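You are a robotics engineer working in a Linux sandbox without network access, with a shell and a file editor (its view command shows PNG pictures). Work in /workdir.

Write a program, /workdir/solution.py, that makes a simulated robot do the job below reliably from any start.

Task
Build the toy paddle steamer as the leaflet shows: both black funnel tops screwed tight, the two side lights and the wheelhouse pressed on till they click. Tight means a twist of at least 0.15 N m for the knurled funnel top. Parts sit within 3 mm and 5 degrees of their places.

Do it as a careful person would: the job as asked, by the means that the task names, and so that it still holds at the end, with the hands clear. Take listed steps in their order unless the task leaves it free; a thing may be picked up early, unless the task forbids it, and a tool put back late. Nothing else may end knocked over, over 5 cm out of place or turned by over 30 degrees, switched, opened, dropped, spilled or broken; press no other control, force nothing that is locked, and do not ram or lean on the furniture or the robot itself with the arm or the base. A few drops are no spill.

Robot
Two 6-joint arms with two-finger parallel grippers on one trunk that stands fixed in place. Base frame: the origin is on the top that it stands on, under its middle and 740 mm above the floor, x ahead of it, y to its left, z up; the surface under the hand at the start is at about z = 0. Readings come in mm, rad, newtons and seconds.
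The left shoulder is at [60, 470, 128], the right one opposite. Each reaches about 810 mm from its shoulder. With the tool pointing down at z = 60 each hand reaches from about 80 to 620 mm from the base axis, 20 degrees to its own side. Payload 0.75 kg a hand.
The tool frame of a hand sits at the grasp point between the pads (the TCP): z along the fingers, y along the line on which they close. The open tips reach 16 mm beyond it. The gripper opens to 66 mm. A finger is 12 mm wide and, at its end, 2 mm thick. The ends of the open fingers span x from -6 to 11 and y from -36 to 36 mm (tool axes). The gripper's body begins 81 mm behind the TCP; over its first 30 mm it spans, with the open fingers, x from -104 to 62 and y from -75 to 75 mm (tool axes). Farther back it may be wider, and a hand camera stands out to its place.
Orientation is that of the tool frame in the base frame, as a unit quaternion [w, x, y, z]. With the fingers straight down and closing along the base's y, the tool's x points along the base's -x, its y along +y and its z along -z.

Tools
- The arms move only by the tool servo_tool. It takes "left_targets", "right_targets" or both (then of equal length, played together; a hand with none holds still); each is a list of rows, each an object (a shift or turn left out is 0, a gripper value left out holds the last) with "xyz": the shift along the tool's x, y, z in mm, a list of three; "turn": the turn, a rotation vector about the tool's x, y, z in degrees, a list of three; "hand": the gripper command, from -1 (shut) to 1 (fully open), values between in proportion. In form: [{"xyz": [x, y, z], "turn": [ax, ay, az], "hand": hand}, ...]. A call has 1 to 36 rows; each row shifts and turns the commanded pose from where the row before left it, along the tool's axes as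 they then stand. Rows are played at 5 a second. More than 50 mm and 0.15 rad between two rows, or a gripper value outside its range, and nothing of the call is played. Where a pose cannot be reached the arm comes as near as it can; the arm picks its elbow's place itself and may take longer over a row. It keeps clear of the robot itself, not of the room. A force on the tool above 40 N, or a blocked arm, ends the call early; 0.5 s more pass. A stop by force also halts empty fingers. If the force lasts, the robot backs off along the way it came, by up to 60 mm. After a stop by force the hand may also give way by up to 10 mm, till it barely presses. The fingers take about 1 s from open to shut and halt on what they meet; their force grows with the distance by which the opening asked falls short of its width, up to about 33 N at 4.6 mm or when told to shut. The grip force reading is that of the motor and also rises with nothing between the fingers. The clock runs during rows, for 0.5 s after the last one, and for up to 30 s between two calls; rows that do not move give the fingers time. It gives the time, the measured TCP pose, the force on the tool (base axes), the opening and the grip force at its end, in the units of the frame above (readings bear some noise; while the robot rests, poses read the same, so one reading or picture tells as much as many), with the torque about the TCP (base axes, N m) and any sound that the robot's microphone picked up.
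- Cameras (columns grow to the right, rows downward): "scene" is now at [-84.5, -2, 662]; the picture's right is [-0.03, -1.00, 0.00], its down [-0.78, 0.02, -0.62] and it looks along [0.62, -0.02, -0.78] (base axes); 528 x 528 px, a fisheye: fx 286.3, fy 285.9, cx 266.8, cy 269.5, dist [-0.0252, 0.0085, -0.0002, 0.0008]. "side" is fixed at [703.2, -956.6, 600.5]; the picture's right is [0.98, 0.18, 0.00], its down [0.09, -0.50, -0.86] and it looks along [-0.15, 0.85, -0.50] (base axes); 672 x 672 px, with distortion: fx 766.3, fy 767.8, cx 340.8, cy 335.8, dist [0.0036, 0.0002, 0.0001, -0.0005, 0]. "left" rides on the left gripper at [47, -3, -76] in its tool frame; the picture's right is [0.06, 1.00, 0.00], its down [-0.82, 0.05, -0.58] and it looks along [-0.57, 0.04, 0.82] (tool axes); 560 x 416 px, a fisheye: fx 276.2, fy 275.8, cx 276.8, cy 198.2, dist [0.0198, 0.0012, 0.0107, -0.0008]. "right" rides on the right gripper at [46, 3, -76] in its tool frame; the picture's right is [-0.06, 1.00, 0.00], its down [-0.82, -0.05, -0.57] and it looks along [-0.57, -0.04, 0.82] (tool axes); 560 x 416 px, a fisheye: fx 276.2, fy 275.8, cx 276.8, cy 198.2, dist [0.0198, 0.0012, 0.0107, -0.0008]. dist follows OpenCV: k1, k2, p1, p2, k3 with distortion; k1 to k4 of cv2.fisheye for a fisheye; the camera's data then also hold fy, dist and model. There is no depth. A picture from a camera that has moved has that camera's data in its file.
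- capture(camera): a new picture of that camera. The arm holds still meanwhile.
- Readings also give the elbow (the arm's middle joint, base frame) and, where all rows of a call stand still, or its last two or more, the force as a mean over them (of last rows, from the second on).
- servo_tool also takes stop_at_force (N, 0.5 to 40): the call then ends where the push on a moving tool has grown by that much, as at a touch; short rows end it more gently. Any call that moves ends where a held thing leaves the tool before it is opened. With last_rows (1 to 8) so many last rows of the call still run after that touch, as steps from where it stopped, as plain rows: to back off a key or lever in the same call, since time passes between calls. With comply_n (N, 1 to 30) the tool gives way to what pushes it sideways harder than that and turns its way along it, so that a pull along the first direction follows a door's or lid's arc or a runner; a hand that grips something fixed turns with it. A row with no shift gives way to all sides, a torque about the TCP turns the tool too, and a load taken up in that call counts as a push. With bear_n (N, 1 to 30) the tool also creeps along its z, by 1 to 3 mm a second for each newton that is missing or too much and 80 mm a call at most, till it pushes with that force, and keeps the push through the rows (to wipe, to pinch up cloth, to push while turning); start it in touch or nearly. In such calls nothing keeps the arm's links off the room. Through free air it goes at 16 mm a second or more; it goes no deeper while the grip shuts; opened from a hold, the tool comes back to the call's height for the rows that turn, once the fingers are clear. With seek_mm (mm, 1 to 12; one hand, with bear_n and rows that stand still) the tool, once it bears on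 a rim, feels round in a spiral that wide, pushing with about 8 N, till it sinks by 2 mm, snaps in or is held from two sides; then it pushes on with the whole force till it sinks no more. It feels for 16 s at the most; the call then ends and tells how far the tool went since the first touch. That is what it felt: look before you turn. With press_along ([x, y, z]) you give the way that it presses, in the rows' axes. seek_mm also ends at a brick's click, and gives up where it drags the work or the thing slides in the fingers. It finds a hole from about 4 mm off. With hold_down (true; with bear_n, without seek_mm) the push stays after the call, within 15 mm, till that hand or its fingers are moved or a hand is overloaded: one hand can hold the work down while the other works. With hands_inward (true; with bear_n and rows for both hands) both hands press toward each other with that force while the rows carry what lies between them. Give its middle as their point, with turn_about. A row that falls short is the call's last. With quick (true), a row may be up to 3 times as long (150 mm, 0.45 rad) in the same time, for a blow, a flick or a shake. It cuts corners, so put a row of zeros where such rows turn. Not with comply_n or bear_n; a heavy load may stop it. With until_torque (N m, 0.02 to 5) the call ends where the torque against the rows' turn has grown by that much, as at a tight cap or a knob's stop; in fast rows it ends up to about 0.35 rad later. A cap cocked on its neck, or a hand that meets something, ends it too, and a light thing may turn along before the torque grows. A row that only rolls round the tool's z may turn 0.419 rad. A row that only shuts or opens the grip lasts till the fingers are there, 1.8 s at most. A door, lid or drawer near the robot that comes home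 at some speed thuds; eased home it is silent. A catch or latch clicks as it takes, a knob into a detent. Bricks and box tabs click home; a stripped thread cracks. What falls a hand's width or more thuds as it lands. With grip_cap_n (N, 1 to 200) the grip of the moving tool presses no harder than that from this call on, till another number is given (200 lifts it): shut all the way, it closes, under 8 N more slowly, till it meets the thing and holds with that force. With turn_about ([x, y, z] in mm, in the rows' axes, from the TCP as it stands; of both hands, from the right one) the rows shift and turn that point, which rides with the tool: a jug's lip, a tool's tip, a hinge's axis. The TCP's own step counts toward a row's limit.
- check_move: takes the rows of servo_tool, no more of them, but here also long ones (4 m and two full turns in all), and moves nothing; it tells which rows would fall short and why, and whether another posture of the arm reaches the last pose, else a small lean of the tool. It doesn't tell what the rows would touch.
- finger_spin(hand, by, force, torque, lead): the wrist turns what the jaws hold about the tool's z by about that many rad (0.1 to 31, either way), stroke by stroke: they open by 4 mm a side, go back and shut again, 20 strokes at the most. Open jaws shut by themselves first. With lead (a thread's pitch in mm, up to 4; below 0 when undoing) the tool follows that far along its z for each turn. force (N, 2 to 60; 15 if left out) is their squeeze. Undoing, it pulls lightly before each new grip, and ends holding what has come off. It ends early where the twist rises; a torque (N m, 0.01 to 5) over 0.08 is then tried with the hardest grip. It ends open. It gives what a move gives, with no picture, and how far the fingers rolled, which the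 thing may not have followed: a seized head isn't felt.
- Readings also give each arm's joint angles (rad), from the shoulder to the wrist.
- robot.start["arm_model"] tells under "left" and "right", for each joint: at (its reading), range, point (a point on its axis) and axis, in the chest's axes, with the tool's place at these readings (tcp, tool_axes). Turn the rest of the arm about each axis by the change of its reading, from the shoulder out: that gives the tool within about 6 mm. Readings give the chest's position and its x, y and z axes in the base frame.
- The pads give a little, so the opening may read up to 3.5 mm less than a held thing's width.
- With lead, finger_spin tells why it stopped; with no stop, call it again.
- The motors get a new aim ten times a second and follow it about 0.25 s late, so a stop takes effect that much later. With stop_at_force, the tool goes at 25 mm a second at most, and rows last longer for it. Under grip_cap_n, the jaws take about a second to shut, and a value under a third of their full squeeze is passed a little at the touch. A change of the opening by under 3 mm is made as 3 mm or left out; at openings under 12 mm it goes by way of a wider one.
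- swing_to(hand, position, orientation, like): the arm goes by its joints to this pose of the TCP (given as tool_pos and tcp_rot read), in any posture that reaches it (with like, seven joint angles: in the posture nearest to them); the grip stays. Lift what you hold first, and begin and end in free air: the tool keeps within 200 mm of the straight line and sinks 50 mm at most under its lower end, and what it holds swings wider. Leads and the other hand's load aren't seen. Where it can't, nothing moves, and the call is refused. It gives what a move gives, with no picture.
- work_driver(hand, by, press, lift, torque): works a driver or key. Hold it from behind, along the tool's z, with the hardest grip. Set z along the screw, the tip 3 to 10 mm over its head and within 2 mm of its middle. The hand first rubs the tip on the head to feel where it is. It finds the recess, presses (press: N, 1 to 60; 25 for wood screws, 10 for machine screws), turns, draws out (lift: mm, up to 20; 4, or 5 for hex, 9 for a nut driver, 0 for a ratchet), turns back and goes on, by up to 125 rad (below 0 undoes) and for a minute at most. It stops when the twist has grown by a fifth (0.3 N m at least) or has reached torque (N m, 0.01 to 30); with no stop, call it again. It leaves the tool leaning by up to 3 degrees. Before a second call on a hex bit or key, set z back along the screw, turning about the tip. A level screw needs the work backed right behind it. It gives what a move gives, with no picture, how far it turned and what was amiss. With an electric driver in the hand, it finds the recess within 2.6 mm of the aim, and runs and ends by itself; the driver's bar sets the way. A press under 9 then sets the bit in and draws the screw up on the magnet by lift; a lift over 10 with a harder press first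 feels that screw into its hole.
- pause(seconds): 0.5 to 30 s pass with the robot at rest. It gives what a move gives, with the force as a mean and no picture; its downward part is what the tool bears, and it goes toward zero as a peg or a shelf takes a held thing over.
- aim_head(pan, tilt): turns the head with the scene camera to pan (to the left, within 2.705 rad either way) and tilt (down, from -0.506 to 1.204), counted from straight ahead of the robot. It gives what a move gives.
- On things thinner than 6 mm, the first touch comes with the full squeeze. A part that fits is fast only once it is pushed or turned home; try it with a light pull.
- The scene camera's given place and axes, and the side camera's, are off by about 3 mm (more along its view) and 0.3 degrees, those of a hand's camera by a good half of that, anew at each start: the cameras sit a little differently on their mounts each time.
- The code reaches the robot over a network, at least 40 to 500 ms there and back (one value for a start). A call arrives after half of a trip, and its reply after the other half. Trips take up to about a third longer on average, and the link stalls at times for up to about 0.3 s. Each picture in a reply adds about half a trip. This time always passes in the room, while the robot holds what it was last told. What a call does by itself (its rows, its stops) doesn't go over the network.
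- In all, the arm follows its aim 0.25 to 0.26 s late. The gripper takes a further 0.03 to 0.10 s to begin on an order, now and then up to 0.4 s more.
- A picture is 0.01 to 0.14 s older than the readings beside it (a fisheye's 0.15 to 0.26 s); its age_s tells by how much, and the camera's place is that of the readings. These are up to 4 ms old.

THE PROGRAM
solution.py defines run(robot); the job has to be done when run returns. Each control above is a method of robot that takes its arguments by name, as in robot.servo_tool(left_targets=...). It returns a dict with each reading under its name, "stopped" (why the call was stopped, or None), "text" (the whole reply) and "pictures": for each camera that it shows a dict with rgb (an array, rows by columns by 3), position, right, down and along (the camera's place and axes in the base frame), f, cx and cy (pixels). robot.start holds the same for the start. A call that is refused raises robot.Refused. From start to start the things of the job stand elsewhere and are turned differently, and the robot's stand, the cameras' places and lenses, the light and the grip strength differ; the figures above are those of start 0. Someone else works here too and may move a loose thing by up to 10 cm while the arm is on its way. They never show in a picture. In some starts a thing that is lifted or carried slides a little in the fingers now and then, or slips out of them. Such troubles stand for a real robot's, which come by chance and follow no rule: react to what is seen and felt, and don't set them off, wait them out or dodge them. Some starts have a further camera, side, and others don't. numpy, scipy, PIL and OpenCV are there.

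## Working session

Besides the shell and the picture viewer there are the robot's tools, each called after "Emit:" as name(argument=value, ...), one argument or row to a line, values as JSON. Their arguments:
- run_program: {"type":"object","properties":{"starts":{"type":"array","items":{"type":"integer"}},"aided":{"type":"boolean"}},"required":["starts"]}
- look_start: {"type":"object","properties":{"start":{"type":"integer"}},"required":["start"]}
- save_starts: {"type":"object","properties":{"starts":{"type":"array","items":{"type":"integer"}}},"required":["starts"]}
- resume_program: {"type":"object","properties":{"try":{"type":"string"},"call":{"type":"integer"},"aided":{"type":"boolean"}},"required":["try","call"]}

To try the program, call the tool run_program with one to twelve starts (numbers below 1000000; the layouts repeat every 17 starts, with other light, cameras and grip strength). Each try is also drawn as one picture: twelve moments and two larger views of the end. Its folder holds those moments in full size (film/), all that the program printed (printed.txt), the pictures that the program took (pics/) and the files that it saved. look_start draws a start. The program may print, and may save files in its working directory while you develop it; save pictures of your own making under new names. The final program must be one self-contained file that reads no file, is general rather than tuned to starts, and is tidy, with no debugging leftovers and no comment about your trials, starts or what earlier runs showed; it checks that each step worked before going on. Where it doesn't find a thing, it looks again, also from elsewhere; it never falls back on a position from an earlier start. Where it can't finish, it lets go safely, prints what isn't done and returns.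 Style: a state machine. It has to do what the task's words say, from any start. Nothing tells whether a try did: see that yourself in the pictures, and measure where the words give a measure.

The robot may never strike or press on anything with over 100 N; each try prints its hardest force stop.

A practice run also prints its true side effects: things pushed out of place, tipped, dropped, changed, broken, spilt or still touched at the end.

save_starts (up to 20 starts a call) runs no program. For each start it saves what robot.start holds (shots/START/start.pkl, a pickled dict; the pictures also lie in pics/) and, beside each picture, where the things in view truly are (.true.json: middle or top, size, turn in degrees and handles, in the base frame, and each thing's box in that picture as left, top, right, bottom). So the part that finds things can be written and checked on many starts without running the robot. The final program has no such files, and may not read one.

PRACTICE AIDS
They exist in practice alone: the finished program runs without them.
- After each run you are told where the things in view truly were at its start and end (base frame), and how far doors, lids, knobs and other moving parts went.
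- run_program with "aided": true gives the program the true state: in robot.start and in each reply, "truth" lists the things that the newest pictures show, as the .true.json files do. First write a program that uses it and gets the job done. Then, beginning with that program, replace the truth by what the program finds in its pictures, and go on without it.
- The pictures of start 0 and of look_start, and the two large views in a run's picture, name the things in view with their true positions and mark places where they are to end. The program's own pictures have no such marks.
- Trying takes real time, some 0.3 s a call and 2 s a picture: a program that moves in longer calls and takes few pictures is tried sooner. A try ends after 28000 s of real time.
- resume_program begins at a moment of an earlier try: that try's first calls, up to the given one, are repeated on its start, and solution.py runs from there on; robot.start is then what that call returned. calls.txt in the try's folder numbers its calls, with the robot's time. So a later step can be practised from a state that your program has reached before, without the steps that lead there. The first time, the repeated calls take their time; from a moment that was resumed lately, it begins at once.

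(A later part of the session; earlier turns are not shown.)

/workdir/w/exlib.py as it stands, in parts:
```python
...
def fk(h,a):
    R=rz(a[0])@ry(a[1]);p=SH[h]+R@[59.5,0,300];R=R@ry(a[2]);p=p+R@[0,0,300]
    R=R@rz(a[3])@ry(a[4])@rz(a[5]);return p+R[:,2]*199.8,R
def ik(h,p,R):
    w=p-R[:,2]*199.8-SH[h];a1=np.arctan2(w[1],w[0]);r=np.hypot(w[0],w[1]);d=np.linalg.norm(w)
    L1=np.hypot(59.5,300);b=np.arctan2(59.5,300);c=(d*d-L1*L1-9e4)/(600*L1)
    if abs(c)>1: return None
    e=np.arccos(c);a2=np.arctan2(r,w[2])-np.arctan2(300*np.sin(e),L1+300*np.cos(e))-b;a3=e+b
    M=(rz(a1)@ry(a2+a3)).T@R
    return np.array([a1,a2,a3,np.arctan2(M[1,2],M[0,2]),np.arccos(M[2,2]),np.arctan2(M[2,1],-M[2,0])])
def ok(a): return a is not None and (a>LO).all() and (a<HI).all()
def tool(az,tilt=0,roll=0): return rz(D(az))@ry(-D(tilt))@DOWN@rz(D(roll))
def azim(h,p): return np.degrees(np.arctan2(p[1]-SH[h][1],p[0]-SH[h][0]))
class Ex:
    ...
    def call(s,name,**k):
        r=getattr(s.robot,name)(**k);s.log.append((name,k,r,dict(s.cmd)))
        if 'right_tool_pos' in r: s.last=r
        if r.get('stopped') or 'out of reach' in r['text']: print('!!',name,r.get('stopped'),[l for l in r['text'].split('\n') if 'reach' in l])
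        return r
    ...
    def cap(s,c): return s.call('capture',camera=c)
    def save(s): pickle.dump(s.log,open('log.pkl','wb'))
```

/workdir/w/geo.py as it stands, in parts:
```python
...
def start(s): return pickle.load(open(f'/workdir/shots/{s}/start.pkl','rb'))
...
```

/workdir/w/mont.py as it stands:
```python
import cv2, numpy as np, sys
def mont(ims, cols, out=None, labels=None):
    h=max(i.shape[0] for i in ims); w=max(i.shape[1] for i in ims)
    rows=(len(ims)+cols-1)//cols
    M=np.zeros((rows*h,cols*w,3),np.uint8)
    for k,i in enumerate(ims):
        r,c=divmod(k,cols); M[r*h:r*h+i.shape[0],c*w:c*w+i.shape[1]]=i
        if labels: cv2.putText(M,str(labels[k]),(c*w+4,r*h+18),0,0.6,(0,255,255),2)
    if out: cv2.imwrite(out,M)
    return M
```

View /workdir/w/t.png

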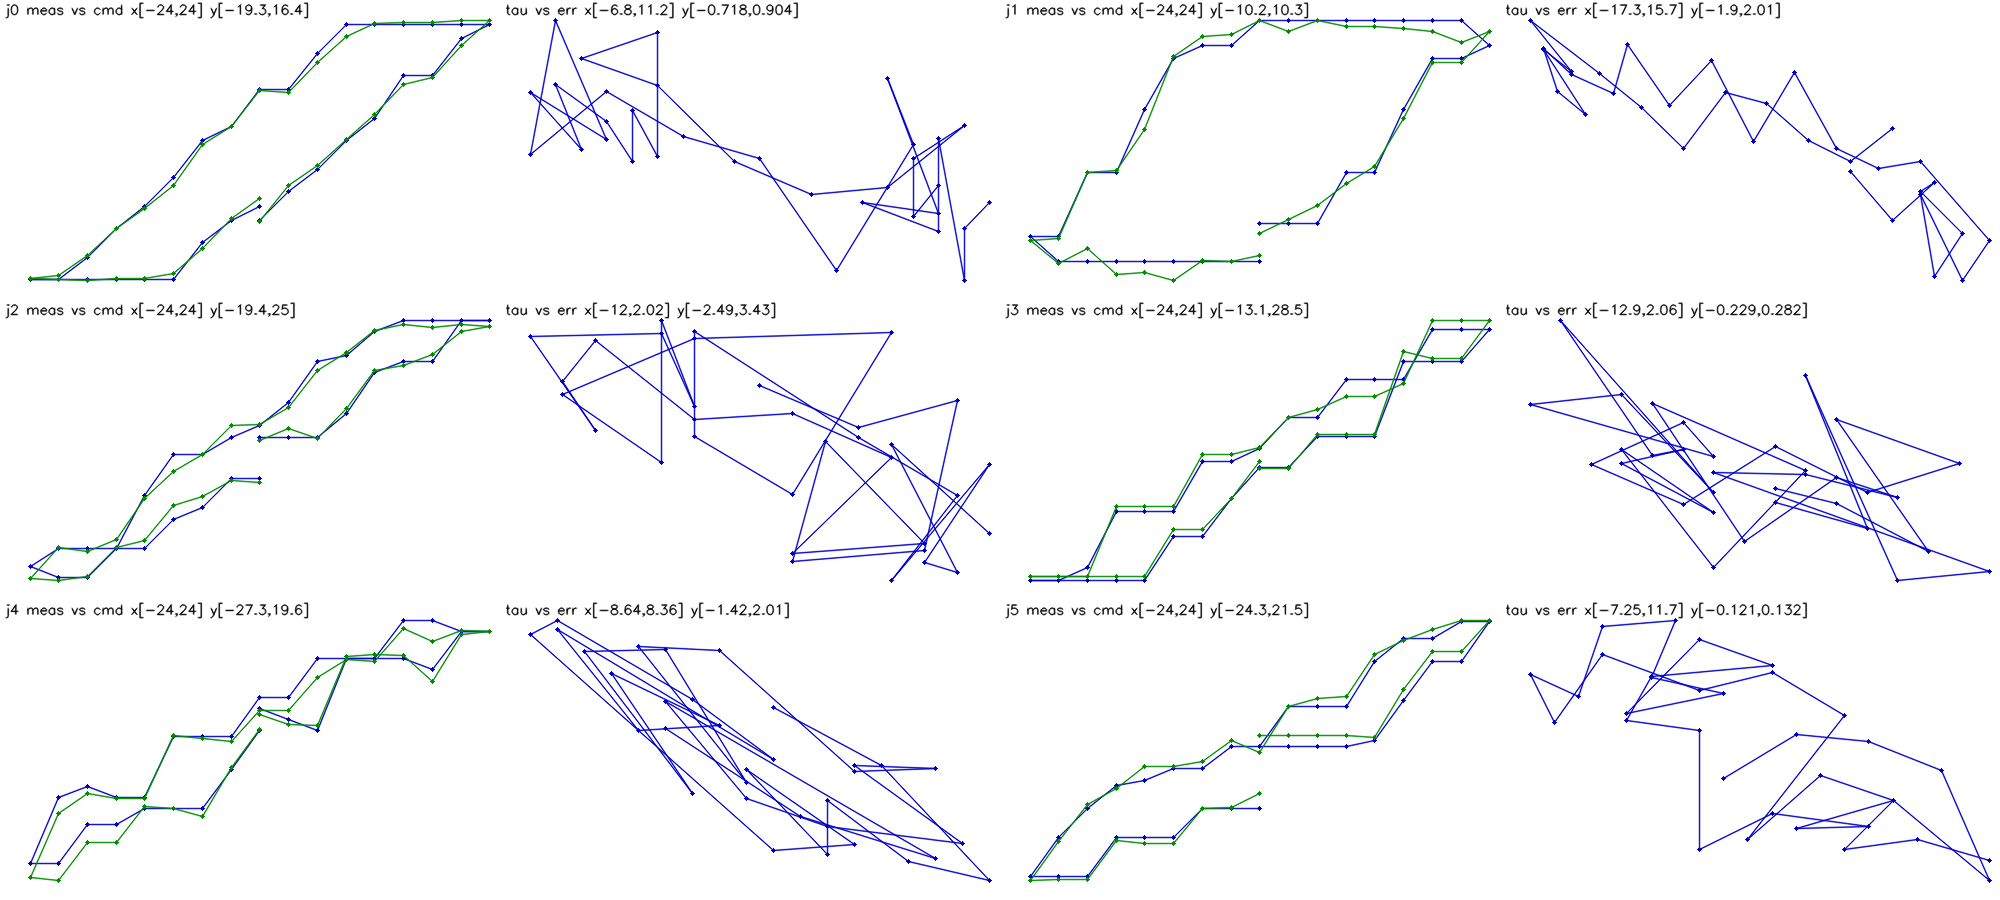

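```bash
cd /workdir/w; python3 - <<'E'
from exlib import *
np.set_printoptions(precision=1,suppress=True,linewidth=200)
L=pickle.load(open('../runs/003_start0/log.pkl','rb'))
S=L[-198:];h='right'
a0=ik(h,*S[0][3][h])
for k in list(range(0,14))+list(range(33,50))+list(range(132,150)):
    l=S[k];r=l[2]
    c=ik(h,*l[3][h]);m=np.array(r['right_joint angles'])[[0,1,3,4,5,6]]
    print(k,(c-a0)*1e3,(m-a0)*1e3,np.array(r['right_tool_pos'])-l[3][h][0],r['right_ft_force'],r['right_torque'],r['left_ft_force'],r['left_tool_pos'])
for l in L[1:23]:
    if l[0]=='servo_tool':
        h=list(l[1])[0][:-8];r=l[2];m=np.array(r[h+'_joint angles'])[[0,1,3,4,5,6]]*([1]*6 if h=='right' else [-1,1,1,-1,1,-1])
        print(h,len(l[1][h+'_targets']),r['t'],(m-ik(h,*l[3][h]))*1e3,np.array(r[h+'_tool_pos'])-l[3][h][0], fk(h,m)[0]-r[h+'_tool_pos'])
E
```

```text
0 [0. 0. 0. 0. 0. 0.] [-11.2 -15.7  21.    7.9   1.6  -0.7] [-2.  -6.4  0.4] [-7.2, -6.6, -1.1] [-0.06, 0.1, -0.06] [6.7, -3.7, 2.3] [401.2, 347.3, 242.5]
1 [ 3.  0.  0.  0.  0. -0.] [ -7.2 -13.7  18.    7.9  -0.4  -0.7] [-0.9 -5.3  1. ] [-3.7, -4.2, -0.3] [-0.01, 0.09, -0.02] [9.9, -4.3, 4.5] [401.2, 347.7, 242.8]
2 [ 6.  0.  0.  0. -0. -0.] [ -4.2 -13.7  18.    4.9  -7.4  -0.7] [ 0.2 -4.7  1.4] [-4.2, -5.7, -1.6] [0.08, -0.01, 0.05] [8.6, -3.7, 4.6] [401.3, 347.8, 242.4]
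3 [ 9.  0.  0.  0.  0. -0.] [ -0.2 -13.7  16.    4.9  -7.4  -0.7] [ 0.2 -4.3  1.4] [-6.2, -4.9, -1.2] [-0.09, 0.07, -0.01] [8.5, -3.4, 4.7] [401.2, 347.9, 242.3]
4 [12.  0.  0.  0.  0. -0.] [  2.8 -13.7  16.    4.9  -7.4  -0.7] [ 0.3 -4.2  1.6] [-5.5, -6.1, -1.7] [-0.09, 0.04, 0.06] [7.9, -3.8, 3.9] [401.1, 347.9, 242.3]
5 [15.  0.  0. -0. -0.  0.] [  8.8 -12.7  16.    4.9  -8.4   0.3] [ 0.  -3.4  1.5] [-3.0, -3.4, -1.0] [-0.05, 0.1, 0.04] [8.1, -3.5, 3.3] [401.1, 348.1, 242.5]
6 [18.  0.  0.  0.  0.  0.] [  8.8 -12.7  16.    4.9  -8.4   0.3] [ 0.8 -4.   1.6] [-2.4, -2.9, 0.7] [-0.1, 0.06, -0.02] [7.6, -2.7, 3.7] [401.1, 348.2, 242.5]
7 [21.  0.  0.  0.  0. -0.] [13.8 -8.7 12.   4.9 -5.4  0.3] [ 0.3 -3.8  0.5] [-8.0, -5.6, -1.8] [0.06, -0.07, -0.02] [7.4, -2.9, 2.5] [401.0, 348.2, 242.5]
8 [24.  0.  0. -0.  0.  0.] [15.8 -8.7 11.   4.9 -1.4  0.3] [ 0.1 -3.9  0.3] [-5.2, -4.4, -0.9] [-0.06, 0.04, 0.03] [6.5, -2.2, 2.3] [400.9, 348.3, 242.5]
9 [21.  0.  0.  0.  0. -0.] [15.8 -8.7 11.   4.9 -1.4  0.3] [-0.8 -2.7  0.3] [-4.7, -5.9, -1.4] [-0.07, 0.0, -0.05] [7.2, -2.6, 2.4] [400.9, 348.4, 242.5]
10 [18.  0.  0.  0.  0.  0.] [15.8 -6.7 11.   4.9 -1.4 -0.7] [-1.8 -1.5  0.4] [-2.6, -2.0, -0.6] [-0.07, 0.03, -0.08] [6.9, -2.8, 2.4] [400.8, 348.4, 242.5]
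11 [15.  0.  0. -0. -0.  0.] [15.8 -6.7 11.   4.9 -1.4 -0.7] [-2.8 -0.4  0.4] [-5.7, -4.6, -1.1] [0.04, -0.07, -0.01] [6.7, -3.4, 3.2] [400.8, 348.5, 242.5]
12 [12.  0.  0.  0.  0. -0.] [15.8 -6.7 11.   4.9 -1.4 -2.7] [-3.6  0.7  0.5] [-6.1, -3.9, -1.3] [0.04, -0.08, -0.11] [6.2, -2.3, 1.7] [400.7, 348.5, 242.5]
13 [ 9.  0.  0.  0.  0. -0.] [15.8 -6.7  9.   4.9 -1.4 -2.7] [-4.1  1.1  0.5] [-5.4, -4.8, -2.1] [0.06, -0.07, 0.05] [5.7, -2.5, 2.1] [400.7, 348.6, 242.5]
33 [0. 0. 0. 0. 0. 0.] [-7.2 -5.7  4.   5.9  1.6 -0.7] [ 0.8 -2.9  1.5] [0.4, -1.7, 0.5] [-0.02, -0.03, 0.05] [2.7, -0.3, 0.2] [399.9, 349.3, 242.5]
34 [0. 3. 0. 0. 0. 0.] [-7.2 -5.7  4.   5.9 -3.4 -0.7] [ 1.8 -2.3  3. ] [1.3, 0.5, 2.4] [-0.1, 0.09, 0.04] [2.7, -1.5, 0.2] [399.8, 349.3, 242.5]
35 [-0.  6. -0.  0.  0. -0.] [-7.2 -5.7  4.   5.9 -1.4 -0.7] [ 1.2 -2.7  4. ] [-3.4, -2.4, 0.5] [0.04, -0.09, -0.07] [2.5, -1.4, 0.3] [399.8, 349.4, 242.6]
36 [-0.  9.  0. -0.  0.  0.] [-7.2 -1.7  5.   5.9 -1.4 -0.7] [ 0.9 -2.5  3.9] [-3.3, -1.9, 1.2] [-0.07, 0.07, -0.04] [2.5, -1.5, 0.8] [399.8, 349.4, 242.6]
37 [-0. 12. -0. -0.  0. -0.] [-7.2 -1.7  5.   5.9 -3.4 -0.7] [ 1.  -2.2  5.2] [-1.0, -1.5, 2.6] [-0.08, 0.07, -0.08] [1.9, -0.9, 0.7] [399.8, 349.4, 242.6]
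38 [-0. 15. -0. -0.  0.  0.] [-7.2  3.3  5.   5.9 -3.4 -2.7] [ 1.2 -2.2  4.2] [-0.6, -0.1, 3.9] [-0.07, 0.04, -0.11] [2.4, -1.6, 0.2] [399.8, 349.4, 242.6]
39 [-0. 18. -0. -0.  0. -0.] [-7.2  7.3  5.   5.9 -5.4 -2.7] [ 1.4 -2.   4. ] [-1.9, -2.6, 1.0] [0.03, -0.07, -0.07] [2.3, -1.0, 0.5] [399.8, 349.4, 242.7]
40 [ 0. 21.  0.  0.  0.  0.] [-7.2  7.3  7.   5.9 -7.4 -2.7] [ 1.1 -2.   4.5] [0.9, 0.8, 4.2] [-0.09, 0.1, -0.03] [2.8, -0.2, 0.4] [399.8, 349.5, 242.7]
41 [ 0. 24.  0.  0.  0. -0.] [ -7.2   8.3   7.    5.9 -12.4  -2.7] [ 1.7 -1.4  5.1] [-0.3, 0.2, 2.8] [-0.07, 0.04, -0.07] [1.9, -0.3, 0.1] [399.7, 349.5, 242.7]
42 [ 0. 21.  0.  0.  0.  0.] [-7.2 10.3  9.   5.9 -8.4 -2.7] [ 1.2 -1.7  3.4] [-2.3, -1.9, 0.0] [0.02, -0.08, -0.04] [2.1, -0.7, -0.2] [399.7, 349.5, 242.8]
43 [-0. 18. -0. -0.  0. -0.] [-5.2 10.3  9.   5.9 -8.4 -2.7] [ 0.9 -1.7  1.8] [-0.8, -0.8, 0.2] [0.04, -0.1, -0.05] [2.0, -0.3, 0.1] [399.7, 349.5, 242.8]
44 [-0. 15. -0. -0.  0.  0.] [-5.2 10.3  9.   5.9 -1.4 -2.7] [ 0.2 -2.7  0.1] [-3.1, -3.1, -0.5] [0.02, -0.11, -0.07] [2.1, -0.7, 0.6] [399.7, 349.6, 242.8]
45 [-0. 12. -0. -0.  0. -0.] [-5.2 10.3  7.   5.9  5.6 -2.7] [-0.8 -3.  -1.2] [-7.3, -5.3, -2.9] [0.04, -0.05, -0.04] [2.0, -0.6, 0.3] [399.7, 349.6, 242.8]
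46 [-0.  9.  0. -0.  0.  0.] [-5.2 10.3  7.   5.9 -0.4 -2.7] [ 0.2 -2.3 -2.4] [-0.7, -1.5, -0.3] [-0.07, 0.01, 0.08] [2.2, -1.6, -0.2] [399.7, 349.6, 242.9]
47 [-0.  6. -0.  0.  0. -0.] [-5.2 10.3  5.   5.9  1.6 -2.7] [ 0.  -2.4 -3.9] [-2.0, -4.3, -3.1] [0.0, -0.05, 0.08] [2.1, -1.0, 1.0] [399.7, 349.6, 242.9]
48 [0. 3. 0. 0. 0. 0.] [-5.2 10.3  5.   5.9  3.6 -2.7] [-0.1 -2.4 -5.1] [-0.5, 0.3, -1.5] [-0.05, -0.04, 0.07] [1.8, -0.9, 0.8] [399.7, 349.6, 242.9]
49 [0. 0. 0. 0. 0. 0.] [-5.2 10.3  5.   5.9  5.6 -2.7] [-0.4 -2.2 -6.4] [-0.2, -1.4, -3.6] [0.03, -0.09, 0.12] [1.4, 0.2, 0.3] [399.7, 349.6, 242.9]
132 [0. 0. 0. 0. 0. 0.] [-2.2 -1.7  2.   5.9  3.6 -0.7] [-0.7 -0.7  0.5] [-1.7, -1.9, 1.7] [-0.14, 0.06, 0.01] [-0.9, 1.1, -0.4] [399.4, 350.2, 244.1]
133 [ 0.  0.  0. -0.  3.  0.] [-2.2 -1.7  2.   5.9  1.6 -0.7] [-0.1 -0.1  0.7] [2.9, 1.7, 2.0] [-0.15, 0.05, -0.01] [-0.5, 0.9, -0.2] [399.4, 350.2, 244.1]
134 [ 0.  0.  0. -0.  6.  0.] [-2.2 -1.7  2.   5.9 -0.4 -0.7] [0.5 0.4 0.7] [4.0, 4.4, 2.0] [-0.11, 0.03, -0.03] [-1.0, -0.6, 0.9] [399.4, 350.2, 244.2]
135 [0. 0. 0. 0. 9. 0.] [-2.2 -1.7  2.   5.9 12.6 -0.7] [-1.1 -0.7  0.3] [-4.4, -2.7, -0.9] [0.08, -0.06, 0.07] [0.0, -1.1, -0.5] [399.4, 350.2, 244.2]
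136 [ 0.  0.  0. -0. 12. -0.] [-2.2 -1.7  2.   5.9 12.6 -0.7] [-0.5 -0.3  0.4] [1.7, 1.3, 1.7] [-0.11, 0.08, 0.03] [1.0, 0.1, 0.4] [399.4, 350.2, 244.2]
137 [ 0.  0.  0.  0. 15.  0.] [-2.2 -1.7  2.   5.9 12.6 -0.7] [-0.2  0.1  0.5] [2.2, 2.6, 0.9] [0.03, -0.01, -0.06] [0.1, 0.5, -0.3] [399.4, 350.2, 244.2]
138 [ 0.  0.  0. -0. 18.  0.] [-2.2 -1.7  9.   5.9 10.6 -0.7] [-0.4 -0.4 -1.5] [3.1, 3.2, -0.4] [0.03, -0.07, -0.03] [1.4, -0.1, -0.4] [399.4, 350.2, 244.2]
139 [ 0.  0.  0. -0. 21.  0.] [-2.2 -1.7  9.   5.9 17.6 -0.7] [-1.3 -1.  -1.6] [-0.3, -0.6, -2.1] [0.02, -0.1, 0.01] [0.7, -0.2, -0.1] [399.4, 350.2, 244.2]
140 [ 0.  0.  0.  0. 24.  0.] [-2.2 -1.7  9.   5.9 17.6 -0.7] [-0.7 -0.5 -1.4] [-0.2, 0.3, -0.4] [-0.07, 0.01, 0.02] [0.5, -1.0, 0.1] [399.4, 350.2, 244.2]
141 [ 0.  0.  0. -0. 21.  0.] [-2.2 -1.7  9.   5.9 17.6 -0.7] [-1.2 -0.9 -1.4] [0.4, 0.4, -0.9] [-0.09, 0.05, 0.02] [-0.6, 0.3, 0.2] [399.4, 350.2, 244.2]
142 [ 0.  0.  0. -0. 18.  0.] [-2.2 -1.7  9.   5.9 19.6 -0.7] [-1.5 -1.2 -1.3] [-6.5, -5.3, -2.2] [0.08, -0.09, -0.01] [0.6, -0.3, 0.0] [399.4, 350.2, 244.2]
143 [ 0.  0.  0.  0. 15.  0.] [-2.2 -1.7  7.   5.9 19.6 -0.7] [-1.9 -1.4 -0.8] [-6.3, -5.7, -2.5] [0.04, -0.09, -0.01] [0.8, 0.2, -0.4] [399.4, 350.2, 244.2]
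144 [ 0.  0.  0. -0. 12. -0.] [-2.2 -1.7  5.   5.9 12.6 -0.7] [-1.2 -0.9 -0.7] [0.9, 1.2, 0.4] [-0.16, 0.08, -0.01] [1.7, -0.2, -0.3] [399.4, 350.2, 244.2]
145 [0. 0. 0. 0. 9. 0.] [-2.2 -1.7  5.   5.9 12.6 -0.7] [-1.7 -1.2 -0.7] [-6.5, -5.2, -2.7] [0.06, -0.09, 0.03] [0.0, 0.0, 0.6] [399.4, 350.2, 244.2]
146 [ 0.  0.  0. -0.  6.  0.] [-2.2 -1.7  5.   5.9 12.6 -0.7] [-2.1 -1.5 -0.6] [-6.4, -4.9, -3.1] [0.01, -0.12, -0.01] [0.4, 0.0, -0.5] [399.4, 350.2, 244.2]
147 [ 0.  0.  0. -0.  3.  0.] [-2.2 -1.7  5.   5.9  5.6 -0.7] [-1.1 -0.9 -0.4] [1.3, 1.4, 0.5] [-0.08, 0.07, -0.01] [0.5, 0.0, 0.0] [399.4, 350.2, 244.2]
148 [0. 0. 0. 0. 0. 0.] [-2.2 -1.7  5.   5.9  5.6 -0.7] [-1.5 -1.3 -0.5] [-4.9, -3.5, -1.7] [-0.05, 0.04, 0.0] [0.3, -0.5, 0.4] [399.4, 350.2, 244.2]
149 [ 0.  0.  0.  0. -3.  0.] [-2.2 -1.7  4.   5.9 -1.4 -0.7] [-0.9 -0.8 -0.2] [-1.8, -2.0, -0.6] [-0.08, 0.03, 0.0] [-0.9, -0.1, 0.1] [399.4, 350.2, 244.2]
right 5 1.8 [-3.4 -2.6 12.5  3.  -8.5 -0.8] [-0.4 -0.7 -2.9] [ 0.2 -0.3  0.1]
left 12 4.9 [-20.5   6.9  17.   21.   -4.5 -15.5] [-1.4 -1.7 -7.2] [-0.1 -0.   0.1]
left 19 9.4 [ -7.   -1.3  21.6  22.9  -7.4 -15.5] [-1.   2.5 -6.2] [-0.   0.   0.2]
left 4 10.9 [ 0.2  6.6 12.3 25.8  0.9  1.3] [ 1.6  5.  -6.8] [ 0.3  0.2 -0. ]
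left 2 12.3 [-2.4 13.4 13.3 24.7  1.2 -0.1] [  1.6   3.4 -10.7] [0.1 0.3 0.2]
left 2 13.6 [ -4.2   7.8  37.3  25.2 -12.9   6.1] [  1.1   3.2 -15.8] [-0.3  0.1  0.4]
left 2 15.0 [-3.2 21.8 -8.7 22.4  5.2 -6. ] [ 2.3  0.6 -9.1] [ 0.4  0.3 -0.4]
left 2 16.4 [ -6.7  41.4  -6.9  21.    0.5 -13.1] [  2.4  -0.9 -18.1] [-0.6  0.4  0.2]
left 2 17.9 [ -8.9  34.   -4.4  20.7  -1.7 -18.8] [  1.1  -0.9 -13.4] [ 0.2  0.2 -0.3]
left 2 19.2 [ -7.4   5.8   4.   22.2  -1.8 -13.6] [-0.9  2.1 -4.5] [ 0.4 -0.3  0.1]
left 2 20.6 [ -4.6   6.9  31.3  24.1 -11.7  -3.3] [ -2.7   6.  -12.3] [-0.   0.6 -0.4]
left 5 22.6 [-12.3  27.5  27.2  21.1 -15.4 -10.4] [  0.2  -1.8 -19.2] [ 0.3 -0.2 -0.5]
left 19 27.1 [-18.7  19.7   1.5  21.   -2.8  -2.8] [ 1.5 -3.1 -7.4] [ 0.1 -0.2 -0.1]
right 4 28.6 [-11.2 -17.7  25.    7.9   3.6  -0.7] [-2.6 -7.1  0.8] [-0.3 -0.5 -0.6]
```

```bash
cd /workdir/w; cat >> exlib.py <<'E'
def go2(e,T):
    T={h:t for h,t in T.items() if t is not None}
    A={h:(ik(h,*e.cmd[h]),ik(h,*t)) for h,t in T.items()}
    for n in range(1,100):
        PP={h:[fk(h,a0+(a1-a0)*i/n) for i in range(n+1)] for h,(a0,a1) in A.items()}
        if all(np.linalg.norm(x[0]-y[0])<48 and Rot.from_matrix(x[1].T@y[1]).magnitude()<.145 for P in PP.values() for x,y in zip(P,P[1:])): break
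    rows={}
    for h,P in PP.items():
        rows[h]=[{'xyz':(a[1].T@(b[0]-a[0])).tolist(),'turn':np.degrees(Rot.from_matrix(a[1].T@b[1]).as_rotvec()).tolist()} for a,b in zip(P,P[1:])]
        e.cmd[h]=P[-1]
    for i in range(0,n,36): e.call('servo_tool',**{h+'_targets':r[i:i+36] for h,r in rows.items()})
def view(h,c,dist,tilt,daz=0,roll=0):
    c=np.array(c,float)
    for t in range(int(tilt),60,4):
        R=tool(azim(h,c)+daz,t,roll);p=c-dist*R[:,2];a=ik(h,p,R)
        if ok(a) and a[2]>0.5: return p,R
E
cat > e3.py <<'E'
def run(robot):
    e=Ex(robot);t0=time.time();print('begin',t0)
    T={}
    for t in robot.start['truth']['things'] if isinstance(robot.start['truth'],dict) else robot.start['truth']: T.setdefault(t['name'],t)
    c=lambda n,z:np.r_[T[n]['centre'][:2],z]
    go2(e,{'left':view('left',(400,450,260),0,10),'right':view('right',(400,-450,260),0,10)})
    e.call('aim_head',pan=0,tilt=0.85);e.cap('scene')
    mid=np.r_[T['flag mast']['centre'][:2],0]+[90,-90,0]
    Rv=[(c('cabin roof',20),200,10,0,0),(c('steamer deck',30),130,0,0,0),(c('steamer deck',30),80,0,0,70),(c('cabin roof',30),80,0,0,70),(c('steamer cabin',40),70,10,0,70),(c('steamer cabin',40),70,10,0,0),(c('paddle wheel',50),60,15,0,0),(c('toy boiler',45),60,5,0,0)]
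    Lv=[(mid,230,10,0,0),(c('steamer funnel',45),110,0,0,0),(c('toy captain',40),100,0,0,0),(c('knurled funnel top',20),110,0,0,0),(c('life ring',20),110,10,0,0),(c('red side light',20),110,10,0,0),(c('green side light',20),110,10,0,0),(c('flag mast',100),50,0,0,0)]
    for r,l in zip(Rv,Lv):
        go2(e,{'left':view('left',*l),'right':view('right',*r)});e.cap('left');e.cap('right')
    go2(e,{'left':view('left',(450,350,220),0,10),'right':view('right',(450,-350,220),0,10)})
    for h in ('left','right'):
        for v in [(c('steamer hull',80),190,30,0,0),(c('steamer hull',130),70,30,0,0),(c('steamer hull',130),70,40,25,0),(c('steamer hull',130),70,40,-25,0)]:
            go2(e,{h:view(h,*v)});e.cap(h)
        go2(e,{h:view(h,(450,350*(1 if h=='left' else -1),220),0,10)})
    print('time',time.time()-t0)
    e.save()
E
cat exlib.py e3.py > ../solution.py
```

```text
(no output)
```

Emit:
run_program(
  starts=[0,6,3,9],
  aided=true,
)

```text
start 0: the program ran to its end; ended at 44 s after 46 calls; force stops 0; side effects: none; picture: runs/004_start0/film.png
truly, at the start (base frame, mm): steamer hull middle [524.0, -23.0, 68.0], turned 143.0 degrees; toy boiler middle [532.0, -278.0, 25.0], turned 90.0 degrees; paddle wheel middle [627.0, -280.0, 27.0], turned 90.0 degrees; steamer deck middle [432.0, -399.0, 27.0], turned 85.0 degrees; steamer cabin middle [626.0, -412.0, 21.0], turned 90.0 degrees; cabin roof middle [531.0, -401.0, 21.0], turned 90.0 degrees; steamer funnel middle [458.0, 233.0, 24.0], turned 90.0 degrees; steamer funnel middle [389.0, 209.0, 20.0], turned 140.0 degrees; life ring middle [576.0, 241.0, 9.0], turned 177.0 degrees; flag mast middle [458.0, 357.0, 54.0], turned 90.0 degrees; toy captain middle [486.0, 177.0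, 19.0], turned -132.0 degrees; toy sailor middle [524.0, 225.0, 23.0], turned -68.0 degrees; knurled funnel top middle [631.0, 244.0, 12.0], turned 57.0 degrees; knurled funnel top middle [534.0, 306.0, 12.0], turned -166.0 degrees; red side light middle [615.0, 361.0, 12.0], turned 22.0 degrees; green side light middle [581.0, 357.0, 12.0], turned 153.0 degrees
truly, at the end (base frame, mm): steamer hull middle [524.0, -23.0, 68.0], turned 143.0 degrees; toy boiler middle [532.0, -278.0, 25.0], turned 90.0 degrees; paddle wheel middle [627.0, -280.0, 27.0], turned 90.0 degrees; steamer deck middle [432.0, -399.0, 27.0], turned 85.0 degrees; steamer cabin middle [626.0, -412.0, 21.0], turned 90.0 degrees; cabin roof middle [531.0, -401.0, 21.0], turned 90.0 degrees; steamer funnel middle [458.0, 233.0, 24.0], turned 90.0 degrees; steamer funnel middle [389.0, 209.0, 20.0], turned 140.0 degrees; life ring middle [576.0, 241.0, 9.0], turned 177.0 degrees; flag mast middle [458.0, 357.0, 54.0], turned 90.0 degrees; toy captain middle [486.0, 177.0, 19.0], turned -132.0 degrees; toy sailor middle [524.0, 225.0, 23.0], turned -68.0 degrees; knurled funnel top middle [631.0, 244.0, 12.0], turned 57.0 degrees; knurled funnel top middle [534.0, 306.0, 12.0], turned -166.0 degrees; red side light middle [615.0, 361.0, 12.0], turned 22.0 degrees; green side light middle [581.0, 357.0, 12.0], turned 153.0 degrees
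begin 1798451565.5783293
time 103.21966457366943

start 6: the program ran to its end; ended at 37 s after 46 calls; force stops 0; side effects: none; picture: runs/004_start6/film.png
truly, at the start (base frame, mm): steamer hull middle [492.0, -16.0, 68.0], turned 11.0 degrees; toy boiler middle [552.0, -280.0, 25.0], turned 86.0 degrees; paddle wheel middle [647.0, -288.0, 27.0], turned 86.0 degrees; steamer deck middle [444.0, -343.0, 27.0], turned -99.0 degrees; steamer cabin middle [638.0, -420.0, 21.0], turned 86.0 degrees; cabin roof middle [544.0, -403.0, 21.0], turned 86.0 degrees; steamer funnel middle [370.0, 184.0, 20.0], turned -175.0 degrees; steamer funnel middle [379.0, 254.0, 20.0], turned -125.0 degrees; life ring middle [595.0, 309.0, 9.0], turned -180.0 degrees; flag mast middle [458.0, 357.0, 54.0], turned 90.0 degrees; toy captain middle [500.0, 364.0, 23.0], turned -122.0 degrees; toy sailor middle [590.0, 210.0, 23.0], turned -167.0 degrees; knurled funnel top middle [519.0, 233.0, 12.0], turned 90.0 degrees; knurled funnel top middle [546.0, 174.0, 8.0], turned 29.0 degrees; red side light middle [587.0, 258.0, 12.0], turned -3.0 degrees; green side light middle [665.0, 236.0, 12.0], turned 86.0 degrees
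truly, at the end (base frame, mm): steamer hull middle [492.0, -16.0, 68.0], turned 11.0 degrees; toy boiler middle [552.0, -280.0, 25.0], turned 86.0 degrees; paddle wheel middle [647.0, -288.0, 27.0], turned 86.0 degrees; steamer deck middle [444.0, -343.0, 27.0], turned -99.0 degrees; steamer cabin middle [638.0, -420.0, 21.0], turned 86.0 degrees; cabin roof middle [544.0, -403.0, 21.0], turned 86.0 degrees; steamer funnel middle [370.0, 184.0, 20.0], turned -175.0 degrees; steamer funnel middle [379.0, 254.0, 20.0], turned -125.0 degrees; life ring middle [595.0, 309.0, 9.0], turned -180.0 degrees; flag mast middle [458.0, 357.0, 54.0], turned 90.0 degrees; toy captain middle [500.0, 364.0, 23.0], turned -122.0 degrees; toy sailor middle [590.0, 210.0, 23.0], turned -167.0 degrees; knurled funnel top middle [519.0, 233.0, 12.0], turned 90.0 degrees; knurled funnel top middle [546.0, 174.0, 8.0], turned 29.0 degrees; red side light middle [587.0, 258.0, 12.0], turned -3.0 degrees; green side light middle [665.0, 236.0, 12.0], turned 86.0 degrees
begin 1798451566.578975
time 91.54025483131409

start 3: the program ran to its end; ended at 45 s after 46 calls; force stops 0; side effects: none; picture: runs/004_start3/film.png
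truly, at the start (base frame, mm): steamer hull middle [528.0, -37.0, 68.0], turned -169.0 degrees; toy boiler middle [547.0, -259.0, 25.0], turned 88.0 degrees; paddle wheel middle [642.0, -265.0, 27.0], turned 88.0 degrees; steamer deck middle [368.0, -374.0, 24.0], turned -129.0 degrees; steamer cabin middle [637.0, -396.0, 21.0], turned 88.0 degrees; cabin roof middle [552.0, -438.0, 22.0], turned 100.0 degrees; steamer funnel middle [441.0, 250.0, 24.0], turned 58.0 degrees; steamer funnel middle [342.0, 197.0, 20.0], turned 151.0 degrees; life ring middle [642.0, 357.0, 9.0], turned 90.0 degrees; flag mast middle [458.0, 357.0, 54.0], turned 90.0 degrees; toy captain middle [566.0, 219.0, 23.0], turned -103.0 degrees; toy sailor middle [533.0, 362.0, 23.0], turned -101.0 degrees; knurled funnel top middle [498.0, 215.0, 12.0], turned 131.0 degrees; knurled funnel top middle [519.0, 295.0, 12.0], turned 90.0 degrees; red side light middle [642.0, 233.0, 16.0], turned 90.0 degrees; green side light middle [592.0, 175.0, 8.0], turned -138.0 degrees
truly, at the end (base frame, mm): steamer hull middle [528.0, -37.0, 68.0], turned -169.0 degrees; toy boiler middle [547.0, -259.0, 25.0], turned 88.0 degrees; paddle wheel middle [642.0, -265.0, 27.0], turned 88.0 degrees; steamer deck middle [368.0, -374.0, 24.0], turned -129.0 degrees; steamer cabin middle [637.0, -396.0, 21.0], turned 88.0 degrees; cabin roof middle [552.0, -438.0, 22.0], turned 100.0 degrees; steamer funnel middle [441.0, 250.0, 24.0], turned 58.0 degrees; steamer funnel middle [342.0, 197.0, 20.0], turned 151.0 degrees; life ring middle [642.0, 357.0, 9.0], turned 90.0 degrees; flag mast middle [458.0, 357.0, 54.0], turned 90.0 degrees; toy captain middle [566.0, 219.0, 23.0], turned -103.0 degrees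; toy sailor middle [533.0, 362.0, 23.0], turned -101.0 degrees; knurled funnel top middle [498.0, 215.0, 12.0], turned 131.0 degrees; knurled funnel top middle [519.0, 295.0, 12.0], turned 90.0 degrees; red side light middle [642.0, 233.0, 16.0], turned 90.0 degrees; green side light middle [592.0, 175.0, 8.0], turned -138.0 degrees
begin 1798451566.4103458
time 104.13275384902954

start 9: the program ran to its end; ended at 51 s after 46 calls; force stops 0; side effects: none; picture: runs/004_start9/film.png
truly, at the start (base frame, mm): steamer hull middle [493.0, 121.0, 68.0], turned -19.0 degrees; toy boiler middle [543.0, -171.0, 25.0], turned 88.0 degrees; paddle wheel middle [638.0, -176.0, 27.0], turned 88.0 degrees; steamer deck middle [378.0, -290.0, 24.0], turned 99.0 degrees; steamer cabin middle [634.0, -308.0, 21.0], turned 88.0 degrees; cabin roof middle [539.0, -294.0, 21.0], turned 88.0 degrees; steamer funnel middle [396.0, 271.0, 20.0], turned 64.0 degrees; steamer funnel middle [444.0, 418.0, 24.0], turned 113.0 degrees; life ring middle [642.0, 457.0, 9.0], turned 90.0 degrees; flag mast middle [458.0, 457.0, 54.0], turned 90.0 degrees; toy captain middle [581.0, 333.0, 23.0], turned 90.0 degrees; toy sailor middle [601.0, 443.0, 23.0], turned 163.0 degrees; knurled funnel top middle [615.0, 381.0, 12.0], turned 31.0 degrees; knurled funnel top middle [523.0, 353.0, 12.0], turned 159.0 degrees; red side light middle [575.0, 283.0, 8.0], turned -10.0 degrees; green side light middle [657.0, 282.0, 8.0], turned -93.0 degrees
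truly, at the end (base frame, mm): steamer hull middle [493.0, 121.0, 68.0], turned -19.0 degrees; toy boiler middle [543.0, -171.0, 25.0], turned 88.0 degrees; paddle wheel middle [638.0, -176.0, 27.0], turned 88.0 degrees; steamer deck middle [335.0, -266.0, 14.0], turned 93.0 degrees; steamer cabin middle [634.0, -308.0, 21.0], turned 88.0 degrees; cabin roof middle [539.0, -294.0, 21.0], turned 88.0 degrees; steamer funnel middle [396.0, 271.0, 20.0], turned 64.0 degrees; steamer funnel middle [444.0, 418.0, 24.0], turned 113.0 degrees; life ring middle [642.0, 457.0, 9.0], turned 90.0 degrees; flag mast middle [458.0, 457.0, 54.0], turned 90.0 degrees; toy captain middle [581.0, 333.0, 23.0], turned 90.0 degrees; toy sailor middle [601.0, 443.0, 23.0], turned 163.0 degrees; knurled funnel top middle [615.0, 381.0, 12.0], turned 31.0 degrees; knurled funnel top middle [523.0, 353.0, 12.0], turned 159.0 degrees; red side light middle [575.0, 283.0, 8.0], turned -10.0 degrees; green side light middle [657.0, 282.0, 8.0], turned -93.0 degrees
begin 1798451565.4971642
time 115.81357216835022
```

```bash
cd /workdir; ls runs; tail -n 5 runs/00[4-7]*/printed.txt
```

```text
002_start0
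003_start0
004_start0
004_start3
004_start6
004_start9
==> runs/004_start0/printed.txt <==
begin 1798451565.5783293
time 103.21966457366943

==> runs/004_start3/printed.txt <==
begin 1798451566.4103458
time 104.13275384902954

==> runs/004_start6/printed.txt <==
begin 1798451566.578975
time 91.54025483131409

==> runs/004_start9/printed.txt <==
begin 1798451565.4971642
time 115.81357216835022
```

```bash
cd /workdir/w; python3 -c "
from mont import *
import glob
d='../runs/004_start0'
fs=sorted(glob.glob(d+'/pics/*right.png'))[1:]
mont([cv2.imread(f) for f in fs],4,'t.png',[f[-13:-10] for f in fs])
fs=sorted(glob.glob(d+'/pics/*left.png'))[1:]
mont([cv2.imread(f) for f in fs],4,'t2.png',[f[-12:-9] for f in fs])
"
```

```text
(no output)
```

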